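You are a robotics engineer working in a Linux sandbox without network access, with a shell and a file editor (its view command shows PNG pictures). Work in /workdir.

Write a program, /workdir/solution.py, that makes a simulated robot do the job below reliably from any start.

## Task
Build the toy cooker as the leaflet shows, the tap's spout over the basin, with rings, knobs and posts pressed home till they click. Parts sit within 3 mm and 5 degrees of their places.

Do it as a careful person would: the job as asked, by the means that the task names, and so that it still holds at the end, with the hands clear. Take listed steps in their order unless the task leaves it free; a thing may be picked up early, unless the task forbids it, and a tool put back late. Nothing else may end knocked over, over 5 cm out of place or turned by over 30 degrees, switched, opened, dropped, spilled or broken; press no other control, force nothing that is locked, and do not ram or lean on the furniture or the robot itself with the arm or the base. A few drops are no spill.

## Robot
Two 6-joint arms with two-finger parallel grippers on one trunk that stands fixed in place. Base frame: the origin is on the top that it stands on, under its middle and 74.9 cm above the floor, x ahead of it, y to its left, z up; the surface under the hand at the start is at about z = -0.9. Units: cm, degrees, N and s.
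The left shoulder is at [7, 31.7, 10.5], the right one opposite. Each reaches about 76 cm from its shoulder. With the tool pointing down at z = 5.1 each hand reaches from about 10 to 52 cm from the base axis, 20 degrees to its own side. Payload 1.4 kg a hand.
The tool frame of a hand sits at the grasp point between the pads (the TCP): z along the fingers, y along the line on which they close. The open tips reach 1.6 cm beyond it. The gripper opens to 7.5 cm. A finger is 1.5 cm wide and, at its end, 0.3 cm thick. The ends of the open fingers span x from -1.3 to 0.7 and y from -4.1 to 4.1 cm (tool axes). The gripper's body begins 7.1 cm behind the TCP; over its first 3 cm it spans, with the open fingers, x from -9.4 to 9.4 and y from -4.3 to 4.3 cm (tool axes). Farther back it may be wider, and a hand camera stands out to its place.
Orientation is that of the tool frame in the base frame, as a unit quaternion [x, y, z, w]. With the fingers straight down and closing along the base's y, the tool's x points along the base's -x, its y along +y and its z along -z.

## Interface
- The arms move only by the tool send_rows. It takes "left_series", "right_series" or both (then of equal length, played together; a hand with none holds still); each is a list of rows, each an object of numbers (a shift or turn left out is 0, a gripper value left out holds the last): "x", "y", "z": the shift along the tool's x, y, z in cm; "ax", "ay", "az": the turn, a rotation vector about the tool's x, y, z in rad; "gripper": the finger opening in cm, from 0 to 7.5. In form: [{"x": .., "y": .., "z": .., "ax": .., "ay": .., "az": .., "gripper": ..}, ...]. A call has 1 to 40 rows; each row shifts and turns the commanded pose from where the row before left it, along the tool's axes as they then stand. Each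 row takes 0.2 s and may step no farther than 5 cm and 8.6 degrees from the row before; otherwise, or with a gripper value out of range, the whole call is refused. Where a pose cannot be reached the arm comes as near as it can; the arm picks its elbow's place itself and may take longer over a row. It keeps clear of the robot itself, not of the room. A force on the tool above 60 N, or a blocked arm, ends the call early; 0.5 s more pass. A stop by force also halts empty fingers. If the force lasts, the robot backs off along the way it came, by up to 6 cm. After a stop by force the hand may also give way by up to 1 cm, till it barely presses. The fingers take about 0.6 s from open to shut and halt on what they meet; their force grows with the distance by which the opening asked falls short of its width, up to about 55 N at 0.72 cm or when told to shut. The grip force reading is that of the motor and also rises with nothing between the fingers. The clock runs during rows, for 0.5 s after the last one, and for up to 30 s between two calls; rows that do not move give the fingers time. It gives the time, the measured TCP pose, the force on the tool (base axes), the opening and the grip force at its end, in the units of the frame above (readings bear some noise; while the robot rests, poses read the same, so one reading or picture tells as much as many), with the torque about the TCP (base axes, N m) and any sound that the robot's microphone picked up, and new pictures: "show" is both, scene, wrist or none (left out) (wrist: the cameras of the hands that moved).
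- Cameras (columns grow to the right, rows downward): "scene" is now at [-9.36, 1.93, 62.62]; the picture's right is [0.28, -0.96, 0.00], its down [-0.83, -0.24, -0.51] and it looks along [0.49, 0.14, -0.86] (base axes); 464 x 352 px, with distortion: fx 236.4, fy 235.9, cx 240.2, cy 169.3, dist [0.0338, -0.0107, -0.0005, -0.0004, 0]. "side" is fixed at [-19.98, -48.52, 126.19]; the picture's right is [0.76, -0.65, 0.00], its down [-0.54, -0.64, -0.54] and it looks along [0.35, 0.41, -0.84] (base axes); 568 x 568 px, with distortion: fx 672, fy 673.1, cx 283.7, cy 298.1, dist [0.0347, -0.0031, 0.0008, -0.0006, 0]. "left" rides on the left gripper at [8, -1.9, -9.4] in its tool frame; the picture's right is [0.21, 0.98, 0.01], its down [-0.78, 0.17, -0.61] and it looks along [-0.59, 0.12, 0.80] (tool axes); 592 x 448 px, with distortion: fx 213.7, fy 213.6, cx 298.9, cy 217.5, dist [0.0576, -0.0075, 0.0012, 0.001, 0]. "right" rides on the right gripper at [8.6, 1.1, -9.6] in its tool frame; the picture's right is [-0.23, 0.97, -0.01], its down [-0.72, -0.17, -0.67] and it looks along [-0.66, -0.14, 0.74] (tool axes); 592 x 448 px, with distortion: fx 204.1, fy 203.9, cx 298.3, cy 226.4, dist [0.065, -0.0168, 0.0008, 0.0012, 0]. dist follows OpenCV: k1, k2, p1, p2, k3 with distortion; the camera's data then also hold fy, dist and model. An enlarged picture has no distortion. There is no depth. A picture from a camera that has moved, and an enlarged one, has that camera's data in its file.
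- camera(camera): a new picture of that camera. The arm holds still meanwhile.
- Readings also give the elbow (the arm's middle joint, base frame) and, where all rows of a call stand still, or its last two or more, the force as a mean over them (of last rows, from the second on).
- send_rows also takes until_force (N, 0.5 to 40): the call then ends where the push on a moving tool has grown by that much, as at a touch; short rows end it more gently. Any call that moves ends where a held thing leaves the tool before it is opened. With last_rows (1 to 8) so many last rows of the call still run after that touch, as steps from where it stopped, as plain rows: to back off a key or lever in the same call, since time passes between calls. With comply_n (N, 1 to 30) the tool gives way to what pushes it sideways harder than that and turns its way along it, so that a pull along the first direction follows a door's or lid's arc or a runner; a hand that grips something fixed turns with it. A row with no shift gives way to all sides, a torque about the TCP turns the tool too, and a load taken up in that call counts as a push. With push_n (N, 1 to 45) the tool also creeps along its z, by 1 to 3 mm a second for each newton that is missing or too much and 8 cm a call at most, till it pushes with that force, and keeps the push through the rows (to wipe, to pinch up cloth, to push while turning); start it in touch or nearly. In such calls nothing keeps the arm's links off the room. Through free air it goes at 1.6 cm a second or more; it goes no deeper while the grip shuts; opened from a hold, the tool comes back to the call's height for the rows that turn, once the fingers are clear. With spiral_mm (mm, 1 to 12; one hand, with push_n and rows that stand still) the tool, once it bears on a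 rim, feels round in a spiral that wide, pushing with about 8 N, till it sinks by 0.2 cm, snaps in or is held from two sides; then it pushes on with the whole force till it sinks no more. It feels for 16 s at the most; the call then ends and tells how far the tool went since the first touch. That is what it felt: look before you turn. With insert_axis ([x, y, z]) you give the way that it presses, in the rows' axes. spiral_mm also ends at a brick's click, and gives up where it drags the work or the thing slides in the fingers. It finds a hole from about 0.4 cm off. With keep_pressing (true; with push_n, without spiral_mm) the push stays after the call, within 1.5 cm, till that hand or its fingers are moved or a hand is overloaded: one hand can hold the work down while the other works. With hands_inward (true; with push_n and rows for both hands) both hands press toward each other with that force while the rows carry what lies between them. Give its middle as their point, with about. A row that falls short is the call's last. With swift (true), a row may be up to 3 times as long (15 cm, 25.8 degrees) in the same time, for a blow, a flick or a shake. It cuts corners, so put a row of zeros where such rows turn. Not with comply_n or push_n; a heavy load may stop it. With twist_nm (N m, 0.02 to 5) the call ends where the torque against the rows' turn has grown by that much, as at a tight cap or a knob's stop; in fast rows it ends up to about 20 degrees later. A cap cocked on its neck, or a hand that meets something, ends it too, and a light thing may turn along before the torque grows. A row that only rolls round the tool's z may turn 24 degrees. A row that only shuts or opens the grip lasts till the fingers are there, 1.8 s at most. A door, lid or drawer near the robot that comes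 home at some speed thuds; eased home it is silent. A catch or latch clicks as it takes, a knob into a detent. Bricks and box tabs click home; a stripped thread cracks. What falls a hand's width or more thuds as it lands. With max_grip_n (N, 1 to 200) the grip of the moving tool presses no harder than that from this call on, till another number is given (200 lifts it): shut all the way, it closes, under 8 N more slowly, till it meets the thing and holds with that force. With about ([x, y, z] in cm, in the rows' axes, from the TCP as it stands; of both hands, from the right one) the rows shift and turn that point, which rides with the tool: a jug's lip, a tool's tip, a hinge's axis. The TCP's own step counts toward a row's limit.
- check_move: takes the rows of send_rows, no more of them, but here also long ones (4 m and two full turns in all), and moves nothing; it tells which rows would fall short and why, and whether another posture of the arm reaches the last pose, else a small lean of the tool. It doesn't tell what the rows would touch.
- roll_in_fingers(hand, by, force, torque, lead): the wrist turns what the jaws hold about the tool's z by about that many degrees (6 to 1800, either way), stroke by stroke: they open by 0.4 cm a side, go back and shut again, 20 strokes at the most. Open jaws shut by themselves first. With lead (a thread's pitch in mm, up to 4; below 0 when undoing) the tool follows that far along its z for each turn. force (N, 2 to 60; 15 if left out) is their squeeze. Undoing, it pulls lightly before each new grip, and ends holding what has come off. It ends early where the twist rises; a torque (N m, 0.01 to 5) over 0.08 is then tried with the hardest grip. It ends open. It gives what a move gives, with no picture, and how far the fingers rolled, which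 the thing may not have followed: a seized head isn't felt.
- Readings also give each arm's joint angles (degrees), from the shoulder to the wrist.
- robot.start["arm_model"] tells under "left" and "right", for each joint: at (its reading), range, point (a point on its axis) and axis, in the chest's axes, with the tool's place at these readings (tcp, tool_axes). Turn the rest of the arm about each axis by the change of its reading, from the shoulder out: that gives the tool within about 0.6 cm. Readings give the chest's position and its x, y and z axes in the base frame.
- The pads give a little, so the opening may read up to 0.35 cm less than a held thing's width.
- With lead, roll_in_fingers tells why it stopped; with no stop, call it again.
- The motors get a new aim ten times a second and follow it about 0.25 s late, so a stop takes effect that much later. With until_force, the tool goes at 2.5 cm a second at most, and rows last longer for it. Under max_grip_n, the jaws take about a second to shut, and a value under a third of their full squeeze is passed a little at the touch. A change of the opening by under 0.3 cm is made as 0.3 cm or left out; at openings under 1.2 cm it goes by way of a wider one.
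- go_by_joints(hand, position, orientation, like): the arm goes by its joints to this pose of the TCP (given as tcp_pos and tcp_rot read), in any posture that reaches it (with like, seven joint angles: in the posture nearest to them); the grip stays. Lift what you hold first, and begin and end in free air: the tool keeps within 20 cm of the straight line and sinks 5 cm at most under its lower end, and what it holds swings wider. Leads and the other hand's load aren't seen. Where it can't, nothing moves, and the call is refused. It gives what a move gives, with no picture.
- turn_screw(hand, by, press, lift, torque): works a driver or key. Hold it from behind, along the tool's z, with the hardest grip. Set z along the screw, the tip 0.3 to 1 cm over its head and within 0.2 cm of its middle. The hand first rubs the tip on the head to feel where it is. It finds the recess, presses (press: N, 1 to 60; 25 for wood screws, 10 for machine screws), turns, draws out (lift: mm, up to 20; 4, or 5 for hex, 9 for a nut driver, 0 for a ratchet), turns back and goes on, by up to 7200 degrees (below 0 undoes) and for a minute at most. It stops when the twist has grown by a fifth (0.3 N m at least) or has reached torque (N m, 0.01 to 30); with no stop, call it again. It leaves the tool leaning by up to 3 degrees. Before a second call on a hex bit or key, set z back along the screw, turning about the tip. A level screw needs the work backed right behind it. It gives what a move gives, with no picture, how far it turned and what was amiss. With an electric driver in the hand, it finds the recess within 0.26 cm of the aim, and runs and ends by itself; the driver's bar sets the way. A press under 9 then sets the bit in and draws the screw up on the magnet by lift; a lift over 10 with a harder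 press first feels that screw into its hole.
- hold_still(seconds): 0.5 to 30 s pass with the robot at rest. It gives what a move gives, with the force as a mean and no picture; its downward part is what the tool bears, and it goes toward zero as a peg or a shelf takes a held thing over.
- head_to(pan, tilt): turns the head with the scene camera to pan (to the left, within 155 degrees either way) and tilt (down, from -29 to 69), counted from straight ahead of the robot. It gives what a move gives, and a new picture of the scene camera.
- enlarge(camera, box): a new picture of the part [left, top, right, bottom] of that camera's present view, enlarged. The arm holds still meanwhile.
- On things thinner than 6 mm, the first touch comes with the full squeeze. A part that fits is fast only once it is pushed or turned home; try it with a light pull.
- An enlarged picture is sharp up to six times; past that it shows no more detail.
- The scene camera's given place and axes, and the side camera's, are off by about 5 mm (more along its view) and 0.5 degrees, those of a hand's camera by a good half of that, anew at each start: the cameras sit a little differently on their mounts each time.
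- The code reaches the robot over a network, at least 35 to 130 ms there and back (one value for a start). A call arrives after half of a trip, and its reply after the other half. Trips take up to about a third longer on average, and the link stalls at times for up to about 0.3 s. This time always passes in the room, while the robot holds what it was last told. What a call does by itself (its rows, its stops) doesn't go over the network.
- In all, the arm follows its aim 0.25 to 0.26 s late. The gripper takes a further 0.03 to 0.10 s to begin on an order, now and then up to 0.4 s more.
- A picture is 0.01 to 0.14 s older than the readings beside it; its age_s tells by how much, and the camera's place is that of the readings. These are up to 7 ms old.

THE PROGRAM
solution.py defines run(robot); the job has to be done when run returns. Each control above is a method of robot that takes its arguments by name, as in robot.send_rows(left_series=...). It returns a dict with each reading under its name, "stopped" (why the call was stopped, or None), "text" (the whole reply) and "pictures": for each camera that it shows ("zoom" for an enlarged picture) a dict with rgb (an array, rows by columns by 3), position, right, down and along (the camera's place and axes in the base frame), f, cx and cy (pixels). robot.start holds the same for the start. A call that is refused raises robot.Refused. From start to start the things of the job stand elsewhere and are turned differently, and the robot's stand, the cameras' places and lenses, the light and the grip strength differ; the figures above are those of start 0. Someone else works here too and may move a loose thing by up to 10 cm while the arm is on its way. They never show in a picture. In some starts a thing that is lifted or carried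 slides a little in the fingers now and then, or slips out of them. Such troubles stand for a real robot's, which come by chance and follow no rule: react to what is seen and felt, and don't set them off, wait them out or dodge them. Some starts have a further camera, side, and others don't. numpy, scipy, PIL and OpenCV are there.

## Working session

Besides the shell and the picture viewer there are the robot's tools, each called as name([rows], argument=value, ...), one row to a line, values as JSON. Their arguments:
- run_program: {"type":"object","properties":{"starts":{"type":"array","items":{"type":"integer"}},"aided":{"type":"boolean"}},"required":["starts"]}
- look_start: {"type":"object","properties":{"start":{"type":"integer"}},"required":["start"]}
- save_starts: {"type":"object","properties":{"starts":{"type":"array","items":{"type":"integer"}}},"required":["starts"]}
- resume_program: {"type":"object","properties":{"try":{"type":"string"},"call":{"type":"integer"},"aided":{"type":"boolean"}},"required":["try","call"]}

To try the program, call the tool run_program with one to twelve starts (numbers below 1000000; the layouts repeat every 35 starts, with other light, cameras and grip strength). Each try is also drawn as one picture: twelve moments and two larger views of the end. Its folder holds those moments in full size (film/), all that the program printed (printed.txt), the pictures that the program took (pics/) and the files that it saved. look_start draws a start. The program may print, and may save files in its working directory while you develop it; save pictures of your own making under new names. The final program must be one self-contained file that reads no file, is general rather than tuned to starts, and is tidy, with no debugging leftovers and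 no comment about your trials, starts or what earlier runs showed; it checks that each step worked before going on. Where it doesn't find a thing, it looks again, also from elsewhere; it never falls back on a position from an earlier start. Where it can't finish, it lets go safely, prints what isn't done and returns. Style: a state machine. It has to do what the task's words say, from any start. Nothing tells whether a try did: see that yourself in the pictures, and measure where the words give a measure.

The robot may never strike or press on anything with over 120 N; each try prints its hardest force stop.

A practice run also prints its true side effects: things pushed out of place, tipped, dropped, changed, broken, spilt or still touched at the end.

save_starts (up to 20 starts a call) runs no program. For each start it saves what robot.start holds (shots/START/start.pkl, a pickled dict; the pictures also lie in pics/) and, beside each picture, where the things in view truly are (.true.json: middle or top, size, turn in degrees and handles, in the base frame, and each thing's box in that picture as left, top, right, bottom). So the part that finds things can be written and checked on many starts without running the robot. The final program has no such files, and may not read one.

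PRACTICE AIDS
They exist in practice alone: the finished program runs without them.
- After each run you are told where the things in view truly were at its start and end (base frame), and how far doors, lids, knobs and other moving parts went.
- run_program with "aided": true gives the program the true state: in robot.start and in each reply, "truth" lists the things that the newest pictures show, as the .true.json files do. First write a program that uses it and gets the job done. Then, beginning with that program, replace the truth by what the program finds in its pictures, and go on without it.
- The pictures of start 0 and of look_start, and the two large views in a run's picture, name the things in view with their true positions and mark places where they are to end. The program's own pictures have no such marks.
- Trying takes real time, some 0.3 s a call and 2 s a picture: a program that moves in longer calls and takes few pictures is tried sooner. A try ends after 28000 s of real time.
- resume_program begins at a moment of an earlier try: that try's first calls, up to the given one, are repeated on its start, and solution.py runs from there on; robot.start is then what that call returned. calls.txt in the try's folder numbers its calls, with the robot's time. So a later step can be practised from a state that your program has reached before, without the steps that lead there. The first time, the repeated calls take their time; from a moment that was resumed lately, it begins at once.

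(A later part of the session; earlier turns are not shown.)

```bash
cd /workdir && cat src/g_hands.py
```

```text
# ---------------------------------------------------------------- handling the parts

def misfit(thing, pose):
    """How far a part is off a pose: sideways, upward, and by what angle."""
    miss = untwist(inverse(pose) @ thing.kind.nearest_twin(thing.pose, pose))
    return length(miss[:2]), miss[2], length(miss[3:])


class Handling:
    """The skills of the hands, each of which measures before it acts and checks what it did."""

    def __init__(self, room, head):
        self.room, self.head = room, head

    def block_plays(self, frame, reach=0.25):
        built = self.room.group(self.room.block)
        return [Play(built, frame, 0.1, 0.15), sliding(built, reach, 3 * reach, 0)]

    # -- taking a part

    def locate(self, arm, thing):
        """Measures, from close by, a thing that is to be taken."""
        room = self.room
        anchor = thing if thing.place == "table" else room.named("rest")[0] if thing.place == "rest" else room.block
        things = room.group(anchor) if thing.place == "rest" else list(dict.fromkeys([anchor, thing]))
        pictures = [arm.zoom(thing.corners, 2.0)] + [arm.look() for _ in things[1:2]]
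        for doubt in (1, 3):
            if thing.place == "socket":
                plays = self.block_plays(arm.tool, 0.25 * doubt) + [leaning(thing, doubt)]
            else:
                plays = [sliding(room.group(anchor), 0.45 * doubt, 20 * doubt / anchor.kind.radius, 0.15)]
                plays += [leaning(other, 1.5) for other in things[1:]]
            fit = Fit(pictures, things, plays, room.things).search(things, 6 + doubt).search([thing], 5).polish()
            note("locate", thing.kind.name, "q %.2f c %.2f" % (fit.quality(thing), fit.colour(thing)), change(fit, thing)); overlay(fit, "%03d_locate" % pictures[0].call)  #D
            if fit.quality(thing) > 0.55 - 0.07 * doubt and fit.colour(thing) > 0.05:
                return
            fit.undo()
        room.lose(room.group(anchor))
        raise Trouble(f"the {thing.kind.name} is not where it was")

    def grasp(self, arm, thing, grasp):
        """Brings the open fingers round a thing, measuring it twice on the way, and shuts them."""
        hold = thing.kind.grasps[grasp]
        arm.set_jaws(jaw_room(thing.kind, grasp, True))
        arm.hover(thing.pose @ hold @ shift(z=-3.5))
        self.locate(arm, thing)
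        arm.descend(thing.pose @ hold @ shift(z=-3.5))
        arm.slide(thing.pose @ hold @ shift(z=-2))
        arm.settle(0.15, 1)
        self.locate(arm, thing)
        arm.slide(thing.pose @ hold)
        arm.settle(0.1, 3)
        note("at grasp", untwist(inverse(thing.pose @ hold) @ arm.tool) / np.repeat((1, DEG), 3))  #D
        if gap(arm.tool, arm.target)[0] > 0.6:
            raise Trouble(f"the fingers do not get down to the {thing.kind.name}")
        arm.set_jaws(0, thing.kind.squeeze)
        note("width", arm.opening, "%.2f" % thing.kind.widths[grasp], untwist(inverse(thing.pose @ hold) @ arm.tool) / np.repeat((1, DEG), 3))  #D

    def take(self, thing, move):
        arm, kind, thing.pose = move.arm, thing.kind, move.source
        self.grasp(arm, thing, move.grasp)
        if not -0.45 < arm.opening - kind.widths[move.grasp] < 0.45 or arm.opening < 0.15:
            raise Trouble(f"the fingers did not get hold of the {kind.name}")
        miss = untwist(inverse(arm.tool) @ thing.pose @ kind.grasps[move.grasp]) * (1, 0, 1, 0, 1, 0)
        lift, grasp = self.room.lift_for(thing), kind.settles[move.grasp]
        arm.pick_up(thing, grasp, twist(miss) @ inverse(kind.grasps[grasp]))
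        arm.slide(shift(z=lift) @ arm.target, 0.6)
        arm.rise(2)

    def open_up(self, arm):
        arm.set_jaws(arm.opening + 1.2)
        arm.slide(arm.target @ shift(z=-4))

    def let_go(self, arm, place):
        arm.load.place, arm.load = place, None
        self.open_up(arm)

    def withdraw(self, arm):
        """Frees an arm from whatever it was at, and finds out whether it still holds its part."""
        thing = arm.load
        if thing:
            arm.set_jaws(0, thing.kind.squeeze)
            if arm.has_lost_load:
                thing.place, arm.load = "table", None
                self.room.lose([thing])
        arm.relax()
        if not thing:
            self.open_up(arm)
        arm.rise(4)
        arm.resync()

    def slide_block(self, arm, grasp, pose):
        """Pinches the block by a wall of the basin's hole and slides it to a pose, watching where it goes."""
        block = self.room.block
        self.grasp(arm, block, grasp)
        if arm.opening < 2.5:
            raise Trouble("the fingers did not get hold of the block")
        distance, angle = gap(block.pose, pose)
        stages = int(distance / 4 + angle / (14 * DEG)) + 1
        for goal in blend(block.pose, pose, np.minimum(np.arange(1, stages + 4) / stages, 1)):
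            goal[2, 3], before = block.pose[2, 3], arm.tool
            way = blend(block.pose, goal, np.linspace(0.1, 1, 10)) @ inverse(block.pose) @ arm.target
            arm.follow(joints_for(arm.base, way), 0.7)
            moved = arm.tool @ inverse(before) @ block.pose
            block.pose = shift(*moved[:2, 3], goal[2, 3]) @ turn(Z, heading(moved))
            self.locate(arm, block)
            note("drag", untwist(inverse(goal) @ block.pose)[[0, 1, 5]] / (1, 1, DEG), untwist(inverse(arm.target) @ arm.tool) / np.repeat((1, DEG), 3), arm.opening, arm.force)  #D
            if np.dot(gap(block.pose, pose), (1, 15)) < 1.5:
                break
        arm.relax()
        self.open_up(arm)
        self.locate(arm, block)

    # -- putting it down

    def guides(self, kind):
        """The parts on the block that take a part of this kind."""
        return [post for post in self.room.named("post") if post.place == "home" and kind.name in ("board", "plank")]

    def seat_for(self, kind, on_block):
        """Where a part has to go, which for the board and the plank follows the tops of the posts."""
        block, posts = self.room.block, self.guides(kind)
        if len(posts) < 2:
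            return block.pose @ on_block
        left, right = sorted(((inverse(block.pose) @ post.pose @ shift(z=POST["shoulder"] * kind.scale))[:3, 3]
                              for post in posts), key=lambda top: top[0])
        middle = shift(*(left + right)[:2] / 2) @ turn(Z, np.arctan2(*(right - left)[1::-1]))
        return block.pose @ middle @ shift(*-on_block[:2, 3]) @ on_block

    def measure(self, arm, thing, on_block):
        """Measures the block, and a part in the hand or on the block, in the same pictures."""
        room, kind, guides = self.room, thing.kind, self.guides(thing.kind)
        near = np.vstack([carry(pose, kind.corners) for pose in (thing.pose, room.block.pose @ on_block)])
        pictures = [arm.look(), arm.zoom(near[near[:, 2] < near[:, 2].min() + 13], 1.5), self.head.zoom(near, 3)]
        for doubt in (1, 4):
            plays = self.block_plays(arm.tool, 0.15 + 0.1 * doubt) + [leaning(post, 0.4) for post in guides]
            plays.append(Play(pictures[-1:], room.block.pose, 0.25, 0.3))
            if thing.place == "hand":
                plays.append(Play([thing], arm.tool, (0.15 * doubt, 0.06, 0.15 * doubt), (0.8, 2.5 * doubt, 0.8)))
            else:
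                plays.append(Play([thing], thing.pose @ shift(z=kind.entry / 2), doubt * np.array([0.1, 0.1, 0.3]),
                                  1.5 * doubt))
            fit = Fit(pictures, [room.block, thing] + guides, plays, room.things)
            fit.search([room.block], 6).search([thing], 5 + doubt).polish(0.15)
            note("measure q %.2f %.2f n %d %d" % (fit.quality(room.block), fit.quality(thing), len(fit.matches[room.block]), len(fit.matches[thing])), "blk", change(fit, room.block), "part", change(fit, thing)); overlay(fit, "%03d_measure" % pictures[0].call)  #D
            if fit.quality(room.block) > 0.5 and (fit.quality(thing) > 0.5 or doubt > 1):
                if thing.place == "hand":
                    arm.grip = inverse(arm.tool) @ thing.pose
                return misfit(thing, self.seat_for(kind, on_block))
            fit.undo()
        room.lose(room.group(room.block))
        raise Trouble("the block is not where it was")

    def put_down(self, arm, pose, place="table"):
        thing = arm.load
        arm.hover(shift(z=3) @ pose @ inverse(arm.grip))
        arm.descend(shift(z=2) @ pose @ inverse(arm.grip))
        for _ in range(8):
            if arm.held_up < 0.45:
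                arm.step_down(np.clip(thing.pose[2, 3] - pose[2, 3], 0.35, 0.8))
        self.let_go(arm, place)
        thing.pose = pose

    def enter(self, arm, seat):
        """Lowers the part onto its seat, the more slowly the more it strays; tells whether it went in."""
        thing, mouth = arm.load, shift(z=arm.load.kind.entry) @ seat
        feet = thing.kind.corners[:8] * (not thing.kind.round, 0, 0)
        arm.slide(shift(z=0.95) @ mouth @ inverse(arm.grip), 0.4)
        for _ in range(26):
            height = thing.pose[2, 3] - mouth[2, 3]
            astray = length((carry(thing.pose, feet) - carry(mouth, feet))[:, :2]).max() > 0.08
            note("  enter", untwist(inverse(mouth) @ thing.pose) / np.repeat((1, DEG), 3), "%.2f" % arm.held_up, arm.force)  #D
            if height < -0.45 or arm.held_up > 1.3:
                break
            arm.step_down(0.3 if height < 0.1 else 0.07 if astray else 0.18)
        return height < -0.45

    def push_home(self, arm, on_block, clicks):
        """Lowers the part, and presses it if it has to click; tells whether it is far enough in to be let go."""
        thing, kind, seat = arm.load, arm.load.kind, self.room.block.pose @ on_block
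        for _ in range(30):
            height = thing.pose[2, 3] - seat[2, 3] - kind.drop
            note("  lower", untwist(inverse(seat) @ thing.pose) / np.repeat((1, DEG), 3), "%.2f" % arm.held_up, arm.force)  #D
            if height < 0 or arm.held_up > 1.4 or arm.clicks > clicks:
                break
            arm.step_down(np.clip(height, 0.3, 0.8))
        if kind.clicks and arm.clicks == clicks:
            arm.bear_down(thing.pose[:3, 3], CLICK_FORCE)
        arm.relax()
        thing.clicked = arm.clicks > clicks
        return thing.clicked or all(np.less(self.measure(arm, thing, on_block), (0.35, kind.drop + 0.6, 6 * DEG)))

    def insert(self, arm, on_block, place):
        """Puts the part in at a pose on the block; where it does not go in, it is tried a little to each side."""
        thing, kind, above = arm.load, arm.load.kind, shift(z=arm.load.kind.entry + 1.1)
        arm.hover(above @ self.seat_for(kind, on_block) @ inverse(arm.grip), 4)
        self.measure(arm, thing, on_block)
        for aside in [(0, 0)] * 2 + list(0.16 * halo(np.array([0, 0, 1.0]), 5)[:, :2]):
            arm.descend(above @ self.seat_for(kind, on_block) @ inverse(arm.grip))
            self.measure(arm, thing, on_block)
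            seat, clicks = self.seat_for(kind, on_block), arm.clicks
            if self.enter(arm, shift(*aside) @ seat) and self.push_home(arm, on_block, clicks):
                self.let_go(arm, place)
                thing.pose = self.seat_for(kind, on_block)
                return
            arm.relax()
            arm.slide(shift(z=(above @ seat - thing.pose)[2, 3]) @ arm.target)
            arm.rise(1)
        raise Trouble(f"the {kind.name} does not go in")

    def press(self, arm, thing, tool):
        """Presses a part down with the shut fingers, which touch it at that pose."""
        clicks = arm.clicks
        arm.set_jaws(0)
        arm.hover(shift(z=1.5) @ tool, 4)
        arm.descend(shift(z=1.5) @ tool)
        for _ in range(16):
            if arm.held_up < 1.0:
                arm.step_down(0.4)
        arm.bear_down((arm.tool @ shift(z=FINGER_TIP))[:3, 3], CLICK_FORCE if thing.kind.clicks else 12)
        thing.clicked |= arm.clicks > clicks
        arm.relax()
        arm.rise(4)
```

```bash
cd /workdir && cat src/z_job.py
```

```text
# ---------------------------------------------------------------- the job

State = Enum("State", "PARK ORIENT CALIBRATE SURVEY EXPLORE ARRANGE CHOOSE TAKE PLACE CHECK PRESS RECOVER GIVE_UP DONE")


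class Job:
    """The state machine: each state is a method that does its work and returns the next state."""
    PATIENCE = 8                                        # troubles in one step before the job is given up

    def __init__(self, robot):
        self.robot, self.room = robot, Room()
        self.room.arms = [Arm(robot, self.room, side) for side in ARM_BASES]
        self.head = Head(robot, self.room)
        self.finder, self.planner = Finder(self.room), Planner(self.room)
        self.handling = Handling(self.room, self.head)
        self.kinds, self.views, self.steps, self.troubles = {}, [], list(STEPS), 0
        self.stand, self.slides = None, 0               # where the block is to be slid, and how often it has been
        self.thing, self.move, self.on_block, self.presses = None, None, None, 0
        self.state = State.PARK

    def run(self):
        while self.state is not State.DONE:
            snapshot(self)  #D
            try:
                self.state = getattr(self, self.state.name.lower())()
            except (Trouble, self.robot.Refused) as trouble:
                note("TROUBLE", trouble)  #D
                print(f"{self.state.name.lower()}: {str(trouble)[:100]}")
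                self.troubles += 1
                if self.state in (State.TAKE, State.PLACE, State.CHECK):
                    self.thing.shunned[self.move.arm, self.move.grasp] += 1
                self.state = State.RECOVER if self.troubles < self.PATIENCE else State.GIVE_UP

    def stow(self, but=None):
        """Folds the empty arms out of the way; one that holds a part waits over where it took it."""
        for arm in self.room.arms:
            if arm is not but and not arm.stowed:
                if arm.load:
                    arm.hover(shift(z=4) @ arm.load.origin.pose @ inverse(arm.grip))
                else:
                    arm.rise(3)
                    arm.travel(STOWED)

    # -- getting to know the place

    def park(self):
        """Lifts both hands clear of whatever they start next to, and folds the arms out of the head's view."""
        for arm in self.room.arms:
            arm.rise(12)
            for q in np.r_[arm.aim[0], STOWED[1:3], arm.aim[3:]], STOWED:
                arm.swing(np.linspace(arm.aim, q, 60))
            arm.resync()
        return State.ORIENT

    def orient(self):
        """Finds the table and the large things, well enough to move about."""
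        room, finder = self.room, self.finder
        self.stow()
        views = self.head.look_round()
        finder.map_table(views)
        room.things = []
        for make in (make_block, make_leaflet):
            finder.find_sized(make, views, self.head)
        room.missing = [filled_rest(make_kinds(room.block.kind.scale))]
        finder.find_missing(views, self.head)
        finder.map_clutter(views)
        return State.CALIBRATE

    def calibrate(self):
        """Looks at the block from many sides to learn how far the readings are off, and how large the toy is."""
        room, block = self.room, self.room.block
        calibration = Calibration(room, self.head, block)
        calibration.check(0, 0)
        for arm in room.arms:
            for q in calibration.postures(arm, self.planner, 10):
                arm.travel(q, 5)
                seen = len(calibration.sightings[arm])
                picture = arm.look() if seen < 2 else arm.zoom(block.corners, 2.5)
                if not calibration.add(arm, picture, 0.4 + 1.6 / (seen + 1), 0.8 + 2.7 / (seen + 1)):
                    arm.travel(STOWED, 5)
                    calibration.check(0, 0)
            arm.travel(STOWED, 5)
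            if len(calibration.sightings[arm]) < 7:
                raise Trouble(f"the {arm.side} hand's camera has not seen the block often enough")
        for pan, tilt in (40, 10), (-40, 10), (0, -15):
            calibration.check(pan, tilt)
        for arm in room.arms: note(arm.side, arm.offsets / DEG, arm.mount_error[:3], untwist(inverse(arm.given_base) @ arm.base) / np.repeat((1, DEG), 3), arm.backlash / DEG)  #D
        note("chi", (calibration.misses(calibration.values)[len(calibration.values):].reshape(-1, 6) ** 2).sum(1).round(0), "L", block.kind.scale * 27, room.table)  #D
        self.kinds = make_kinds(block.kind.scale)
        room.things, self.finder.refuted = [block], []
        room.missing = [filled_rest(self.kinds)] + [[Thing(self.kinds[name], np.eye(4))] for name, _ in STEPS
                                                    if name not in ("post", "board")]
        return State.SURVEY

    def survey(self):
        """Checks that everything still is where it was, and looks for what is missing."""
        room, finder = self.room, self.finder
        self.stow()
        self.views = self.head.look_round([5])
        for thing in room.at("table"):
            if thing.kind.name in self.kinds and not finder.confirm(room.group(thing), self.views[0], self.head):
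                room.lose(room.group(thing))
        if room.missing:
            self.views += self.head.look_round([50, -50])
            if not room.named("leaflet"):
                finder.map_table(self.views)
                finder.find_sized(make_leaflet, self.views, self.head)
            finder.find_missing(self.views, self.head)
            finder.map_clutter(self.views)
        return State.EXPLORE if room.missing else State.ARRANGE

    def explore(self):
        """Looks for what is still missing with the hands' cameras, first where the head cannot see."""
        room, finder, lookouts = self.room, self.finder, []
        cells = finder.cells(3.5) + (0, 0, 0.5)
        unseen = np.where(finder.concealed(cells, self.views[0].pose[None, :3, 3])
                          | self.views[0].behind_robot(carry(inverse(self.views[0].pose), cells)), 1, 0.05)
        for arm in room.arms:
            if not arm.load:
                postures, eyes, seen = self.planner.lookouts(arm, cells, 42, 1500)
                rows, columns = seen.nonzero()
                seen[rows, columns] = ~finder.concealed(cells[columns], eyes[rows])
                lookouts += [(arm, q, row) for q, row in zip(postures, seen)]
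        for _ in range(12):
            if room.missing and lookouts:
                arm, q, seen = max(lookouts, key=lambda lookout: unseen @ lookout[2])
                unseen[seen] *= 0.03
                self.stow(but=arm)
                arm.travel(q, 5)
                finder.find_missing([arm.look()], arm)
        finder.map_clutter(self.views)
        finder.refuted = []
        return State.ARRANGE

    def arrange(self):
        """Slides the bare block to where the arms can build on it, once the small parts are out of its way."""
        room, block = self.room, self.room.block
        if room.at("home", "socket", "hand") or self.slides >= 3:
            return State.CHOOSE
        if self.stand is None:
            self.stand = self.planner.better_stand(block, self.steps)
        if self.stand is None:
            return State.CHOOSE
        cost, arm, grasp, aside = self.planner.drag(block, self.stand)
        note("STAND", (self.stand - block.pose)[:2, 3], "%.0f" % np.degrees(heading(inverse(block.pose) @ self.stand)), cost, grasp, [t.kind.name for t in aside])  #D
        if aside:
            self.thing = aside[0]
            way = [Thing(block.kind, pose) for pose in blend(block.pose, self.stand, np.linspace(0, 1, 5))]
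            cost, self.move = self.planner.way_aside(self.thing, way)
            if np.isfinite(cost):
                return State.TAKE
        stand, self.stand, self.slides = self.stand, None, self.slides + 1
        if np.isfinite(cost):
            self.stow(but=arm)
            self.handling.slide_block(arm, grasp, stand)
        return State.SURVEY

    # -- one step of the leaflet

    def choose(self):
        """Picks the part, the arm and the grasp for the next step."""
        if not self.steps:
            self.stow()
            print("The cooker is built.")
            return State.DONE
        room, (name, place) = self.room, self.steps[0]
        goal = seat(self.kinds[name], room.block.pose, place)
        for thing in room.at("hand"):
            cost, self.move = self.planner.route(thing, goal) if thing.kind.name == name else (np.inf, self.move)
            if not np.isfinite(cost) or (thing.origin.place == "table" and self.troubles % 2 == 0):
                self.move = self.planner.way_aside(thing, [])[1] or self.move._replace(target=thing.origin)
            self.on_block = inverse(room.block.pose) @ self.move.target.pose
            return State.PLACE
        ways = [(*self.planner.route(thing, goal), thing) for thing in room.named(name) if thing.place != "home"]
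        cost, self.move, self.thing = min(ways, key=lambda way: (way[2].place != "socket", way[0]),
                                          default=(np.inf, None, None))
        if not np.isfinite(cost):
            raise Trouble(f"the {name} is out of reach" if ways else f"the {name} is not to be found")
        note("CHOSE", name, "%.1f" % cost, self.move.arm.side, self.move.grasp, self.move.target.place, "tilt %.0f" % np.degrees(np.arccos(-self.thing.kind.grasps[self.move.grasp][2, 2])))  #D
        self.on_block = inverse(room.block.pose) @ self.move.target.pose
        return State.TAKE

    def take(self):
        self.stow(but=self.move.arm)
        self.thing.origin = Spot(self.move.source, self.thing.place, 0)
        self.handling.take(self.thing, self.move)
        return State.PLACE

    def place(self):
        arm, spot = self.move.arm, self.move.target
        if spot.place in ("table", "rest"):
            self.handling.put_down(arm, spot.pose, spot.place)
        else:
            self.handling.insert(arm, self.on_block, spot.place)
        self.presses = 0
        return State.CHECK if spot.place == "home" else State.SURVEY

    def check(self):
        """Measures how the part sits, and decides whether it needs pressing or has to be put in anew."""
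        thing = self.thing
        aside, height, angle = self.handling.measure(self.move.arm, thing, self.on_block)
        note("SEATED", thing.kind.name, "%.2f %.2f %.1f" % (aside, height, angle / DEG), thing.clicked)  #D
        straight = aside < 0.28 and angle < 4.5 * DEG
        if thing.clicked or (straight and height < 0.22 and (self.presses == 2 or not thing.kind.clicks)):
            self.steps.pop(0)
            self.troubles = 0
            return State.SURVEY
        if straight and self.presses < 2:
            return State.PRESS
        thing.place = "socket"
        raise Trouble(f"the {thing.kind.name} does not sit right")

    def press(self):
        self.presses += 1
        tool = self.planner.pressing(self.move.arm, self.thing)
        if tool is not None:
            self.handling.press(self.move.arm, self.thing, tool)
        return State.CHECK

    # -- when something has gone wrong

    def recover(self):
        for arm in self.room.arms:
            if not arm.stowed:
                self.handling.withdraw(arm)
        self.finder.refuted = []
        return State.SURVEY if self.kinds else State.ORIENT

    def give_up(self):
        try:
            for arm in self.room.arms:
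                if arm.load:
                    self.handling.withdraw(arm)
                if arm.load:
                    self.handling.put_down(arm, *arm.load.origin[:2])
            self.stow()
        except (Trouble, self.robot.Refused) as trouble:
            print(f"The hands could not be cleared: {trouble}")
        print("Not put in:", ", ".join(name for name, _ in self.steps))
        return State.DONE


def run(robot):
    Job(robot).run()
```

```bash
cd /workdir && cat dev.py x2.py build.py ed.py pa.py fd.py nt py; cat tplan.py
```

```text
# ================================================================ DEV ONLY
import pickle, time, os, sys, traceback
np.set_printoptions(precision=2,suppress=True,linewidth=200)
_LOG=[]; _T0=[0]
def note(*a):
    with open('notes.txt','a') as f: print('[%d %.0f]'%(len(_LOG)-1+_BASE[0],time.process_time()-_T0[0]),*a,file=f)
class Recorder:
    def __init__(s,robot):
        s._r=robot; s.start=robot.start; s.Refused=robot.Refused; _T0[0]=time.process_time(); s._add('start',{},robot.start)
    def _add(s,n,k,r):
        for c,p in r.get('pictures',{}).items(): p['call']=len(_LOG)+_BASE[0]
        e=(n,k,{a:({c:{x:y for x,y in p.items() if x!='rgb'} for c,p in b.items()} if a=='pictures' else b) for a,b in r.items()})
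        _LOG.append(e)
        with open('log.pkl','ab') as f: pickle.dump(e,f)
    def __getattr__(s,n):
        def f(**k):
            try: r=getattr(s._r,n)(**k)
            except s.Refused as e: note('REFUSED',n,str(e)[:300]); raise
            s._add(n,k,r)
            if r.get('stopped'): note('STOPPED',r['stopped'])
            if r.get('heard'): note('HEARD',r['heard'])
            return r
        return f
def true_things():
    out=[]
    for n,k,r in _LOG[::-1]:
        if r.get('truth'): return r['truth']
    return out
def overlay(fit,name,things=None):
    os.makedirs('ov',exist_ok=True)
    for j,p in enumerate(fit.pictures):
        im=p.rgb[:,:,::-1].copy(); k=2 if p.warp.any() else 1.3; im=cv2.resize(im,None,fx=k,fy=k,interpolation=cv2.INTER_CUBIC)
        for pic,t,pts,nr in fit.sights(things or fit.things,400):
            if pic is p:
                u=p.pixels(carry(t.pose,pts)); d,c=p.seek(u,nr,np.full(len(u),3.0))
                for a,dd,cc in zip(u,d,c): cv2.circle(im,tuple(np.round(((a+.5)*k-.5)*16).astype(int)),14,(0,255,0) if cc>.4 and abs(dd)<1.2 else (255,0,255),-1,cv2.LINE_AA,4)
        cv2.imwrite('ov/%s_%d.jpg'%(name,j),im,[1,88])
_pinit=Picture.__init__
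def _pi(s,data,*a): _pinit(s,data,*a); s.call=data.get('call',-1)
Picture.__init__=_pi
def guarded(f):
    def g(robot):
        try: f(robot)
        except Exception: note(traceback.format_exc()); print('CRASH')
    return g
def change(fit,t):
    a=fit.start[t]@shift(*t.kind.middle); b=t.pose@shift(*t.kind.middle)
    return np.r_[(b-a)[:3,3],untwist(b@inverse(a))[3:]/DEG]
class _P(pickle.Pickler):
    def persistent_id(s,o):
        if isinstance(o,type) and globals().get(o.__name__) is o and o.__module__==Thing.__module__: return ('cls',o.__name__)
        t=type(o).__name__
        if t=='Recorder': return ('robot',)
        if t=='Kind': return ('kind',o.name,float(o.scale))
        if t=='State': return ('state',o.name)
        if t=='Picture': return ('none',)
def snapshot(job):
    os.makedirs('st',exist_ok=True); note('==',job.state.name)
    with open('st/%04d_%s.pkl'%(len(_LOG)-1+_BASE[0],job.state.name),'wb') as f:
        c=job.room.clutter; job.room.clutter=None; _P(f).dump(job); job.room.clutter=c
    if globals().get('STOP') and STOP(job): raise SystemExit
def restore(f,robot):
    cache={}
    class U(pickle.Unpickler):
        def persistent_load(s,p):
            if p[0]=='cls': return globals()[p[1]]
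            if p[0]=='robot': return robot
            if p[0]=='state': return State[p[1]]
            if p[0]=='kind':
                if p[1]=='leaflet': return make_leaflet(p[2])
                if p[2] not in cache: cache[p[2]]=make_kinds(p[2])
                return cache[p[2]][p[1]]
    job=U(open(f,'rb')).load(); job.room.set_clutter(job.room.heights); return job
_BASE=[0]
def run(robot):
    robot=Recorder(robot)
    try:
        if globals().get('RESUME'):
            _BASE[0]=int(os.path.basename(RESUME)[:4]); job=restore(RESUME,robot)
            if globals().get('PATCH'): PATCH(job)
        else: job=Job(robot)
        globals()['JOB']=job; job.run()
    except SystemExit: pass
    except Exception: note(traceback.format_exc()); print('CRASH')
START=int(os.getcwd().split('start')[-1]) if 'start' in os.getcwd() else -1
_ji=Job.__init__
def _j(s,robot):
    _ji(s,robot)
    if START in (12,22): del s.steps[:7]
Job.__init__=_j
STOP=lambda job: START in (5,4,27) and len(job.steps)<10
"""build.py [dev] [extra files]: concatenates src into solution.py"""
import sys,glob
a=sys.argv[1:]; fs=sorted(glob.glob('/workdir/src/[a-z]_*.py'))
text=''.join(open(f).read() for f in fs)
if a and a[0]=='dev': text+=''.join(open(f).read() for f in ['/workdir/dev.py']+a[1:])
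else: text=''.join(l for l in text.splitlines(True) if not l.rstrip().endswith('#D'))
open('/workdir/solution.py','w').write(text); compile(text,'solution.py','exec'); print(len(text.splitlines()),'lines')
def sub(f,*pairs):
    import glob
    p=glob.glob('/workdir/src/'+f+'*')[0] if len(f)==1 else f; s=open(p).read()
    for a,b in zip(pairs[::2],pairs[1::2]):
        assert s.count(a)==1,(f,a,s.count(a)); s=s.replace(a,b)
    open(p,'w').write(s)
def redef(f,name,text):
    """replace a def/class (by its header start, incl. indentation) with text"""
    import glob,re
    p=glob.glob('/workdir/src/'+f+'*')[0]; L=open(p).read().split('\n')
    i=[k for k,l in enumerate(L) if l.startswith(name)]; assert len(i)==1,(name,i); i=i[0]
    ind=len(name)-len(name.lstrip()); j=i+1
    while j<len(L) and (not L[j].strip() or len(L[j])-len(L[j].lstrip())>ind): j+=1
    while not L[j-1].strip(): j-=1
    new=text.strip('\n').split('\n') if text.strip() else []
    if not new:
        while j<len(L) and not L[j].strip() and not L[i-1].strip(): i-=1
    open(p,'w').write('\n'.join(L[:i]+new+L[j:]))
"""pa.py: helpers to get pictures + job state at a call of a run"""
from rp import *
class Run:
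    def __init__(s,d):
        s.d=os.path.abspath(d if d.startswith('/') else '/workdir/runs/'+d); s.L=readlog(s.d)
        if 'restore' not in G: load()
        s.snaps=sorted(glob.glob(s.d+'/st/*.pkl'),key=lambda f:(os.path.basename(f)[:4],os.path.getmtime(f))); s.base=int(os.path.basename(s.snaps[0])[:4])
    def job(s,call):
        f=[x for x in s.snaps if int(os.path.basename(x)[:4])<=call][-1]; job=G['restore'](f,None)
        for i in range(int(os.path.basename(f)[:4])+1,call+1):
            n,k,r=s.L[i-s.base]
            for a in job.room.arms:
                if a.side+'_series' in k: a.read(r)
            if n=='head_to': job.head.given=given_pose(r['pictures']['scene'])
        return job
    def pic(s,call,job=None):
        job=job or s.job(call); n,k,r=s.L[call-s.base]; name=k.get('camera','scene')
        cam=job.head if name=='scene' else [a for a in job.room.arms if a.side==name][0]
        return cam.develop(list(withrgb(r)['pictures'].values())[0])
    def truth(s,call):
        for i in range(call-s.base,-1,-1):
            if s.L[i][2].get('truth'): return s.L[i][2]['truth']
"""fd.py: fit dims. groups: list of (pictures, thing, plays-maker, others)"""
from pa import *
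def fitdims(make,D,keys,groups,prior=0.1,rounds=7,extra=None,reach=0.2):
    d0=np.array([D[k] for k in keys]); n=len(keys)
    fits=[Fit(p,[t],pl,o) for p,t,pl,o in groups]
    def setd(v):
        for k,x in zip(keys,v): D[k]=float(x)
        ks={}
        for p,t,pl,o in groups:
            if t.kind.scale not in ks: ks[t.kind.scale]=make(t.kind.scale)
            t.kind=ks[t.kind.scale]
    d=d0.copy()
    for it in range(rounds):
        setd(d); obs=[]
        for fi,f in enumerate(fits):
            for p,t,pts,nr in f.sights(f.things,4000):
                eye=(inverse(t.pose)@p.pose)[:3,3]; allp=t.kind.outline(eye)[0]; idx=length(pts[:,None]-allp).argmin(1)
                th=carry(inverse(p.pose)@t.pose,pts); u=p.project(th); pc=p.focal[0]/th[:,2]
                o,c=p.seek(u,nr,np.clip(reach*.75**it*pc,2,14)); obs.append((fi,p,t,eye,idx,len(allp),u+o[:,None]*nr,nr,np.sqrt(c)/np.hypot(.5,.01*pc)))
        base=[t.kind.outline(eye)[0][idx] for fi,p,t,eye,idx,*_ in obs]; der=[]
        for j in range(n):
            for e in (1e-5,-1e-5):
                setd(d+e*np.eye(n)[j]); o=[t.kind.outline(eye)[0] for fi,p,t,eye,*_ in obs]
                if all(len(a)==b[5] for a,b in zip(o,obs)): break
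            der.append([(a[b[4]]-c)/e for a,b,c in zip(o,obs,base)])
        setd(d); cuts=np.cumsum([n]+[len(f.values) for f in fits])
        def res(x):
            out=[(x[:n]-d0)/prior,x[n:]]
            if extra: out.append(np.array(extra(dict(D,**dict(zip(keys,x[:n])))))/0.003)
            for i,(fi,p,t,eye,idx,_,u,nr,w) in enumerate(obs):
                pts=base[i]+sum((x[j]-d[j])*der[j][i] for j in range(n))
                r=w*((p.project(carry(fits[fi].seen(p,t,x[cuts[fi]:cuts[fi+1]]),pts))-u)*nr).sum(1); k=max(3*.7**it,1)
                out.append(np.sign(r)*k*np.sqrt(np.log1p((r/k)**2)))
            return np.concatenate(out)
        s=least_squares(res,np.concatenate([d]+[f.values for f in fits]),method='lm',max_nfev=600); x=s.x; d=x[:n]
        for i,f in enumerate(fits): f.adopt(x[cuts[i]:cuts[i+1]])
    setd(d); sd=np.sqrt(np.diag(np.linalg.inv(s.jac.T@s.jac)))[:n]
    print(', '.join('%s=%.3f(%.3f)'%a for a in zip(keys,d,sd)))
    for f in fits: f.polish(0.05,1); print('q %.2f'%f.quality(f.things[0]),G['change'](f,f.things[0]))
    return fits
def show(fits,out='/workdir/v/a.png',cols=3,size=520,margin=0.5):
    ims=[]
    for f in fits:
        for p,t,pts,nr in f.sights(f.things[-1:],4000):
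            u=p.pixels(carry(t.pose,pts)); c0=(u.min(0)+u.max(0))/2; w=np.ptp(u,axis=0).max()*1.15; k=size/w
            M=np.array([[k,0,size/2-k*c0[0]],[0,k,size/2-k*c0[1]]]); im=cv2.warpAffine(p.rgb[:,:,::-1],M,(size,size),flags=cv2.INTER_CUBIC)
            d,c=p.seek(u,nr,np.full(len(u),3.0))
            for a,dd,cc in zip(u@M[:,:2].T+M[:,2],d,c): cv2.circle(im,tuple(np.round(a*16).astype(int)),18,(0,255,0) if cc>.4 and abs(dd)<1.2 else (255,0,255),-1,cv2.LINE_AA,4)
            ims.append(im)
    from mont import mont; mont(ims,cols,out)
#!/bin/bash
# nt run [from to] : condensed notes
f=/workdir/runs/$1/notes.txt
if [ -n "$2" ]; then awk -v a=$2 -v b=$3 '{n=substr($1,2)+0} n>=a&&n<=b' $f | grep -v '== ' | sed 's/  */ /g; s/\[ /[/g' | cut -c1-150
else grep -v '  enter\|  lower\|  push\|sight\|== \|at grasp\|width\|locate\|measure q\|  look\|HEARD\|SIZED\|left \[\|right \[' $f | sed 's/  */ /g; s/\[ /[/g; s/\[0. 0. 1.\]//' | cut -c1-150; fi
#!/bin/bash
# run a python snippet from stdin with /workdir on the path
cd /workdir; PYTHONPATH=/workdir:$PYTHONPATH python3 - "$@"
from lib import *
from tr import truth
def world(s):
    Tt=truth(s); g=lambda n:[x for x in Tt if x['name']==n]
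    b=g('toy cooker block')[0]; sc=b['size'][0]/27; z0=b['foot_top_z'][0]; K=make_kinds(sc); room=Room(); room.table=z0
    def at(t,kind,lie=0,dz=0,dy=0): return shift(*t['centre'][:2],z0+dz)@turn(Z,(t['yaw']+dy)*DEG)
    names={'toy cooker block':'block','parts rest':'rest','toy sink basin':'basin','toy tap':'tap','toy hob ring':'ring','red toy knob':'red knob','blue toy knob':'blue knob','grooved post':'post','tiled back board':'board','red toy plank':'plank'}
    H=np.zeros(room.CELLS[:2]); P=grid(np.arange(room.CELLS[0]),np.arange(room.CELLS[1]),[0])+room.CORNER
    for t in Tt:
        if t['name'] in names:
            k=K[names[t['name']]]; M=at(t,k)
            if k.name in('post','board'): room.things.append(Thing(k,shift(z=.6*sc)@M,'rest'))
            else: room.things.append(Thing(k,M@k.lies[(2 if s==8 else s%2) if k.name=='tap' else 0]))
        elif t['name']=='leaflet': room.things.append(Thing(make_leaflet(t['size'][0]/42),at(t,0)))
        else:
            l=carry(inverse(at(t,0)),P); H[((abs(l[:,0])<t['size'][0]/2)&(abs(l[:,1])<t['size'][1]/2)).reshape(H.shape)]=t['size'][2]+3
    room.set_clutter(H)
    R=types.SimpleNamespace(start=pickle.load(open(f"/workdir/shots/{s}/start.pkl","rb"))); room.arms=[Arm(R,room,h) for h in ARM_BASES]
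    for a in room.arms: a.read_q=a.aim=STOWED
    return room,K,sc
if __name__=='__main__':
  for s in (map(int,sys.argv[1:]) if sys.argv[1:] else range(35)):
    t0=time.time(); room,K,sc=world(s); pl=Planner(room); blk=[t for t in room.things if t.kind.name=='block'][0]; out=[]
    c0=pl.building_cost(blk,blk.pose,STEPS); P=pl.better_stand(blk,STEPS); pre='%3.0f'%c0
    if P is not None:
        c,arm,g,aside=pl.drag(blk,P); pre+='>%2.0f %s(%3.0f,%3.0f,%3.0f)%s'%(pl.building_cost(blk,P,STEPS,aside),arm.side[0],*(P-blk.pose)[:2,3],np.degrees(heading(inverse(blk.pose)@P)),''.join(t.kind.name[:2] for t in aside))
        for t in aside:
            c,m=pl.way_aside(t,[Thing(blk.kind,p) for p in blend(blk.pose,P,np.linspace(0,1,4))],{})
            if np.isfinite(c): t.pose=m.target.pose
            else: pre+='!'
        blk.pose=P
    t1=time.time()-t0; B=blk.pose
    for name,p in STEPS:
        goal=seat(K[name],B,p); cand=[t for t in room.things if t.kind.name==name and t.place!='home']
        rs=[(pl.route(t,goal,{}),t) for t in cand]; r,t=min(rs,key=lambda r:r[0][0])
        if np.isfinite(r[0]): m=r[1]; out.append('%s%s%.0f/%d'%(m.arm.side[0].upper(),{'home':'','table':'t','socket':'s'}[m.target.place],r[0],np.degrees(np.arccos(-K[name].grasps[m.grasp][2,2]))))
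        else: out.append('**'+name[:5])
        t.pose=goal.pose; t.place='home'
    print('%2d %-28s'%(s,pre),' '.join('%-5s'%o for o in out),'%.0f/%.0fs'%(t1,time.time()-t0),flush=True)
```

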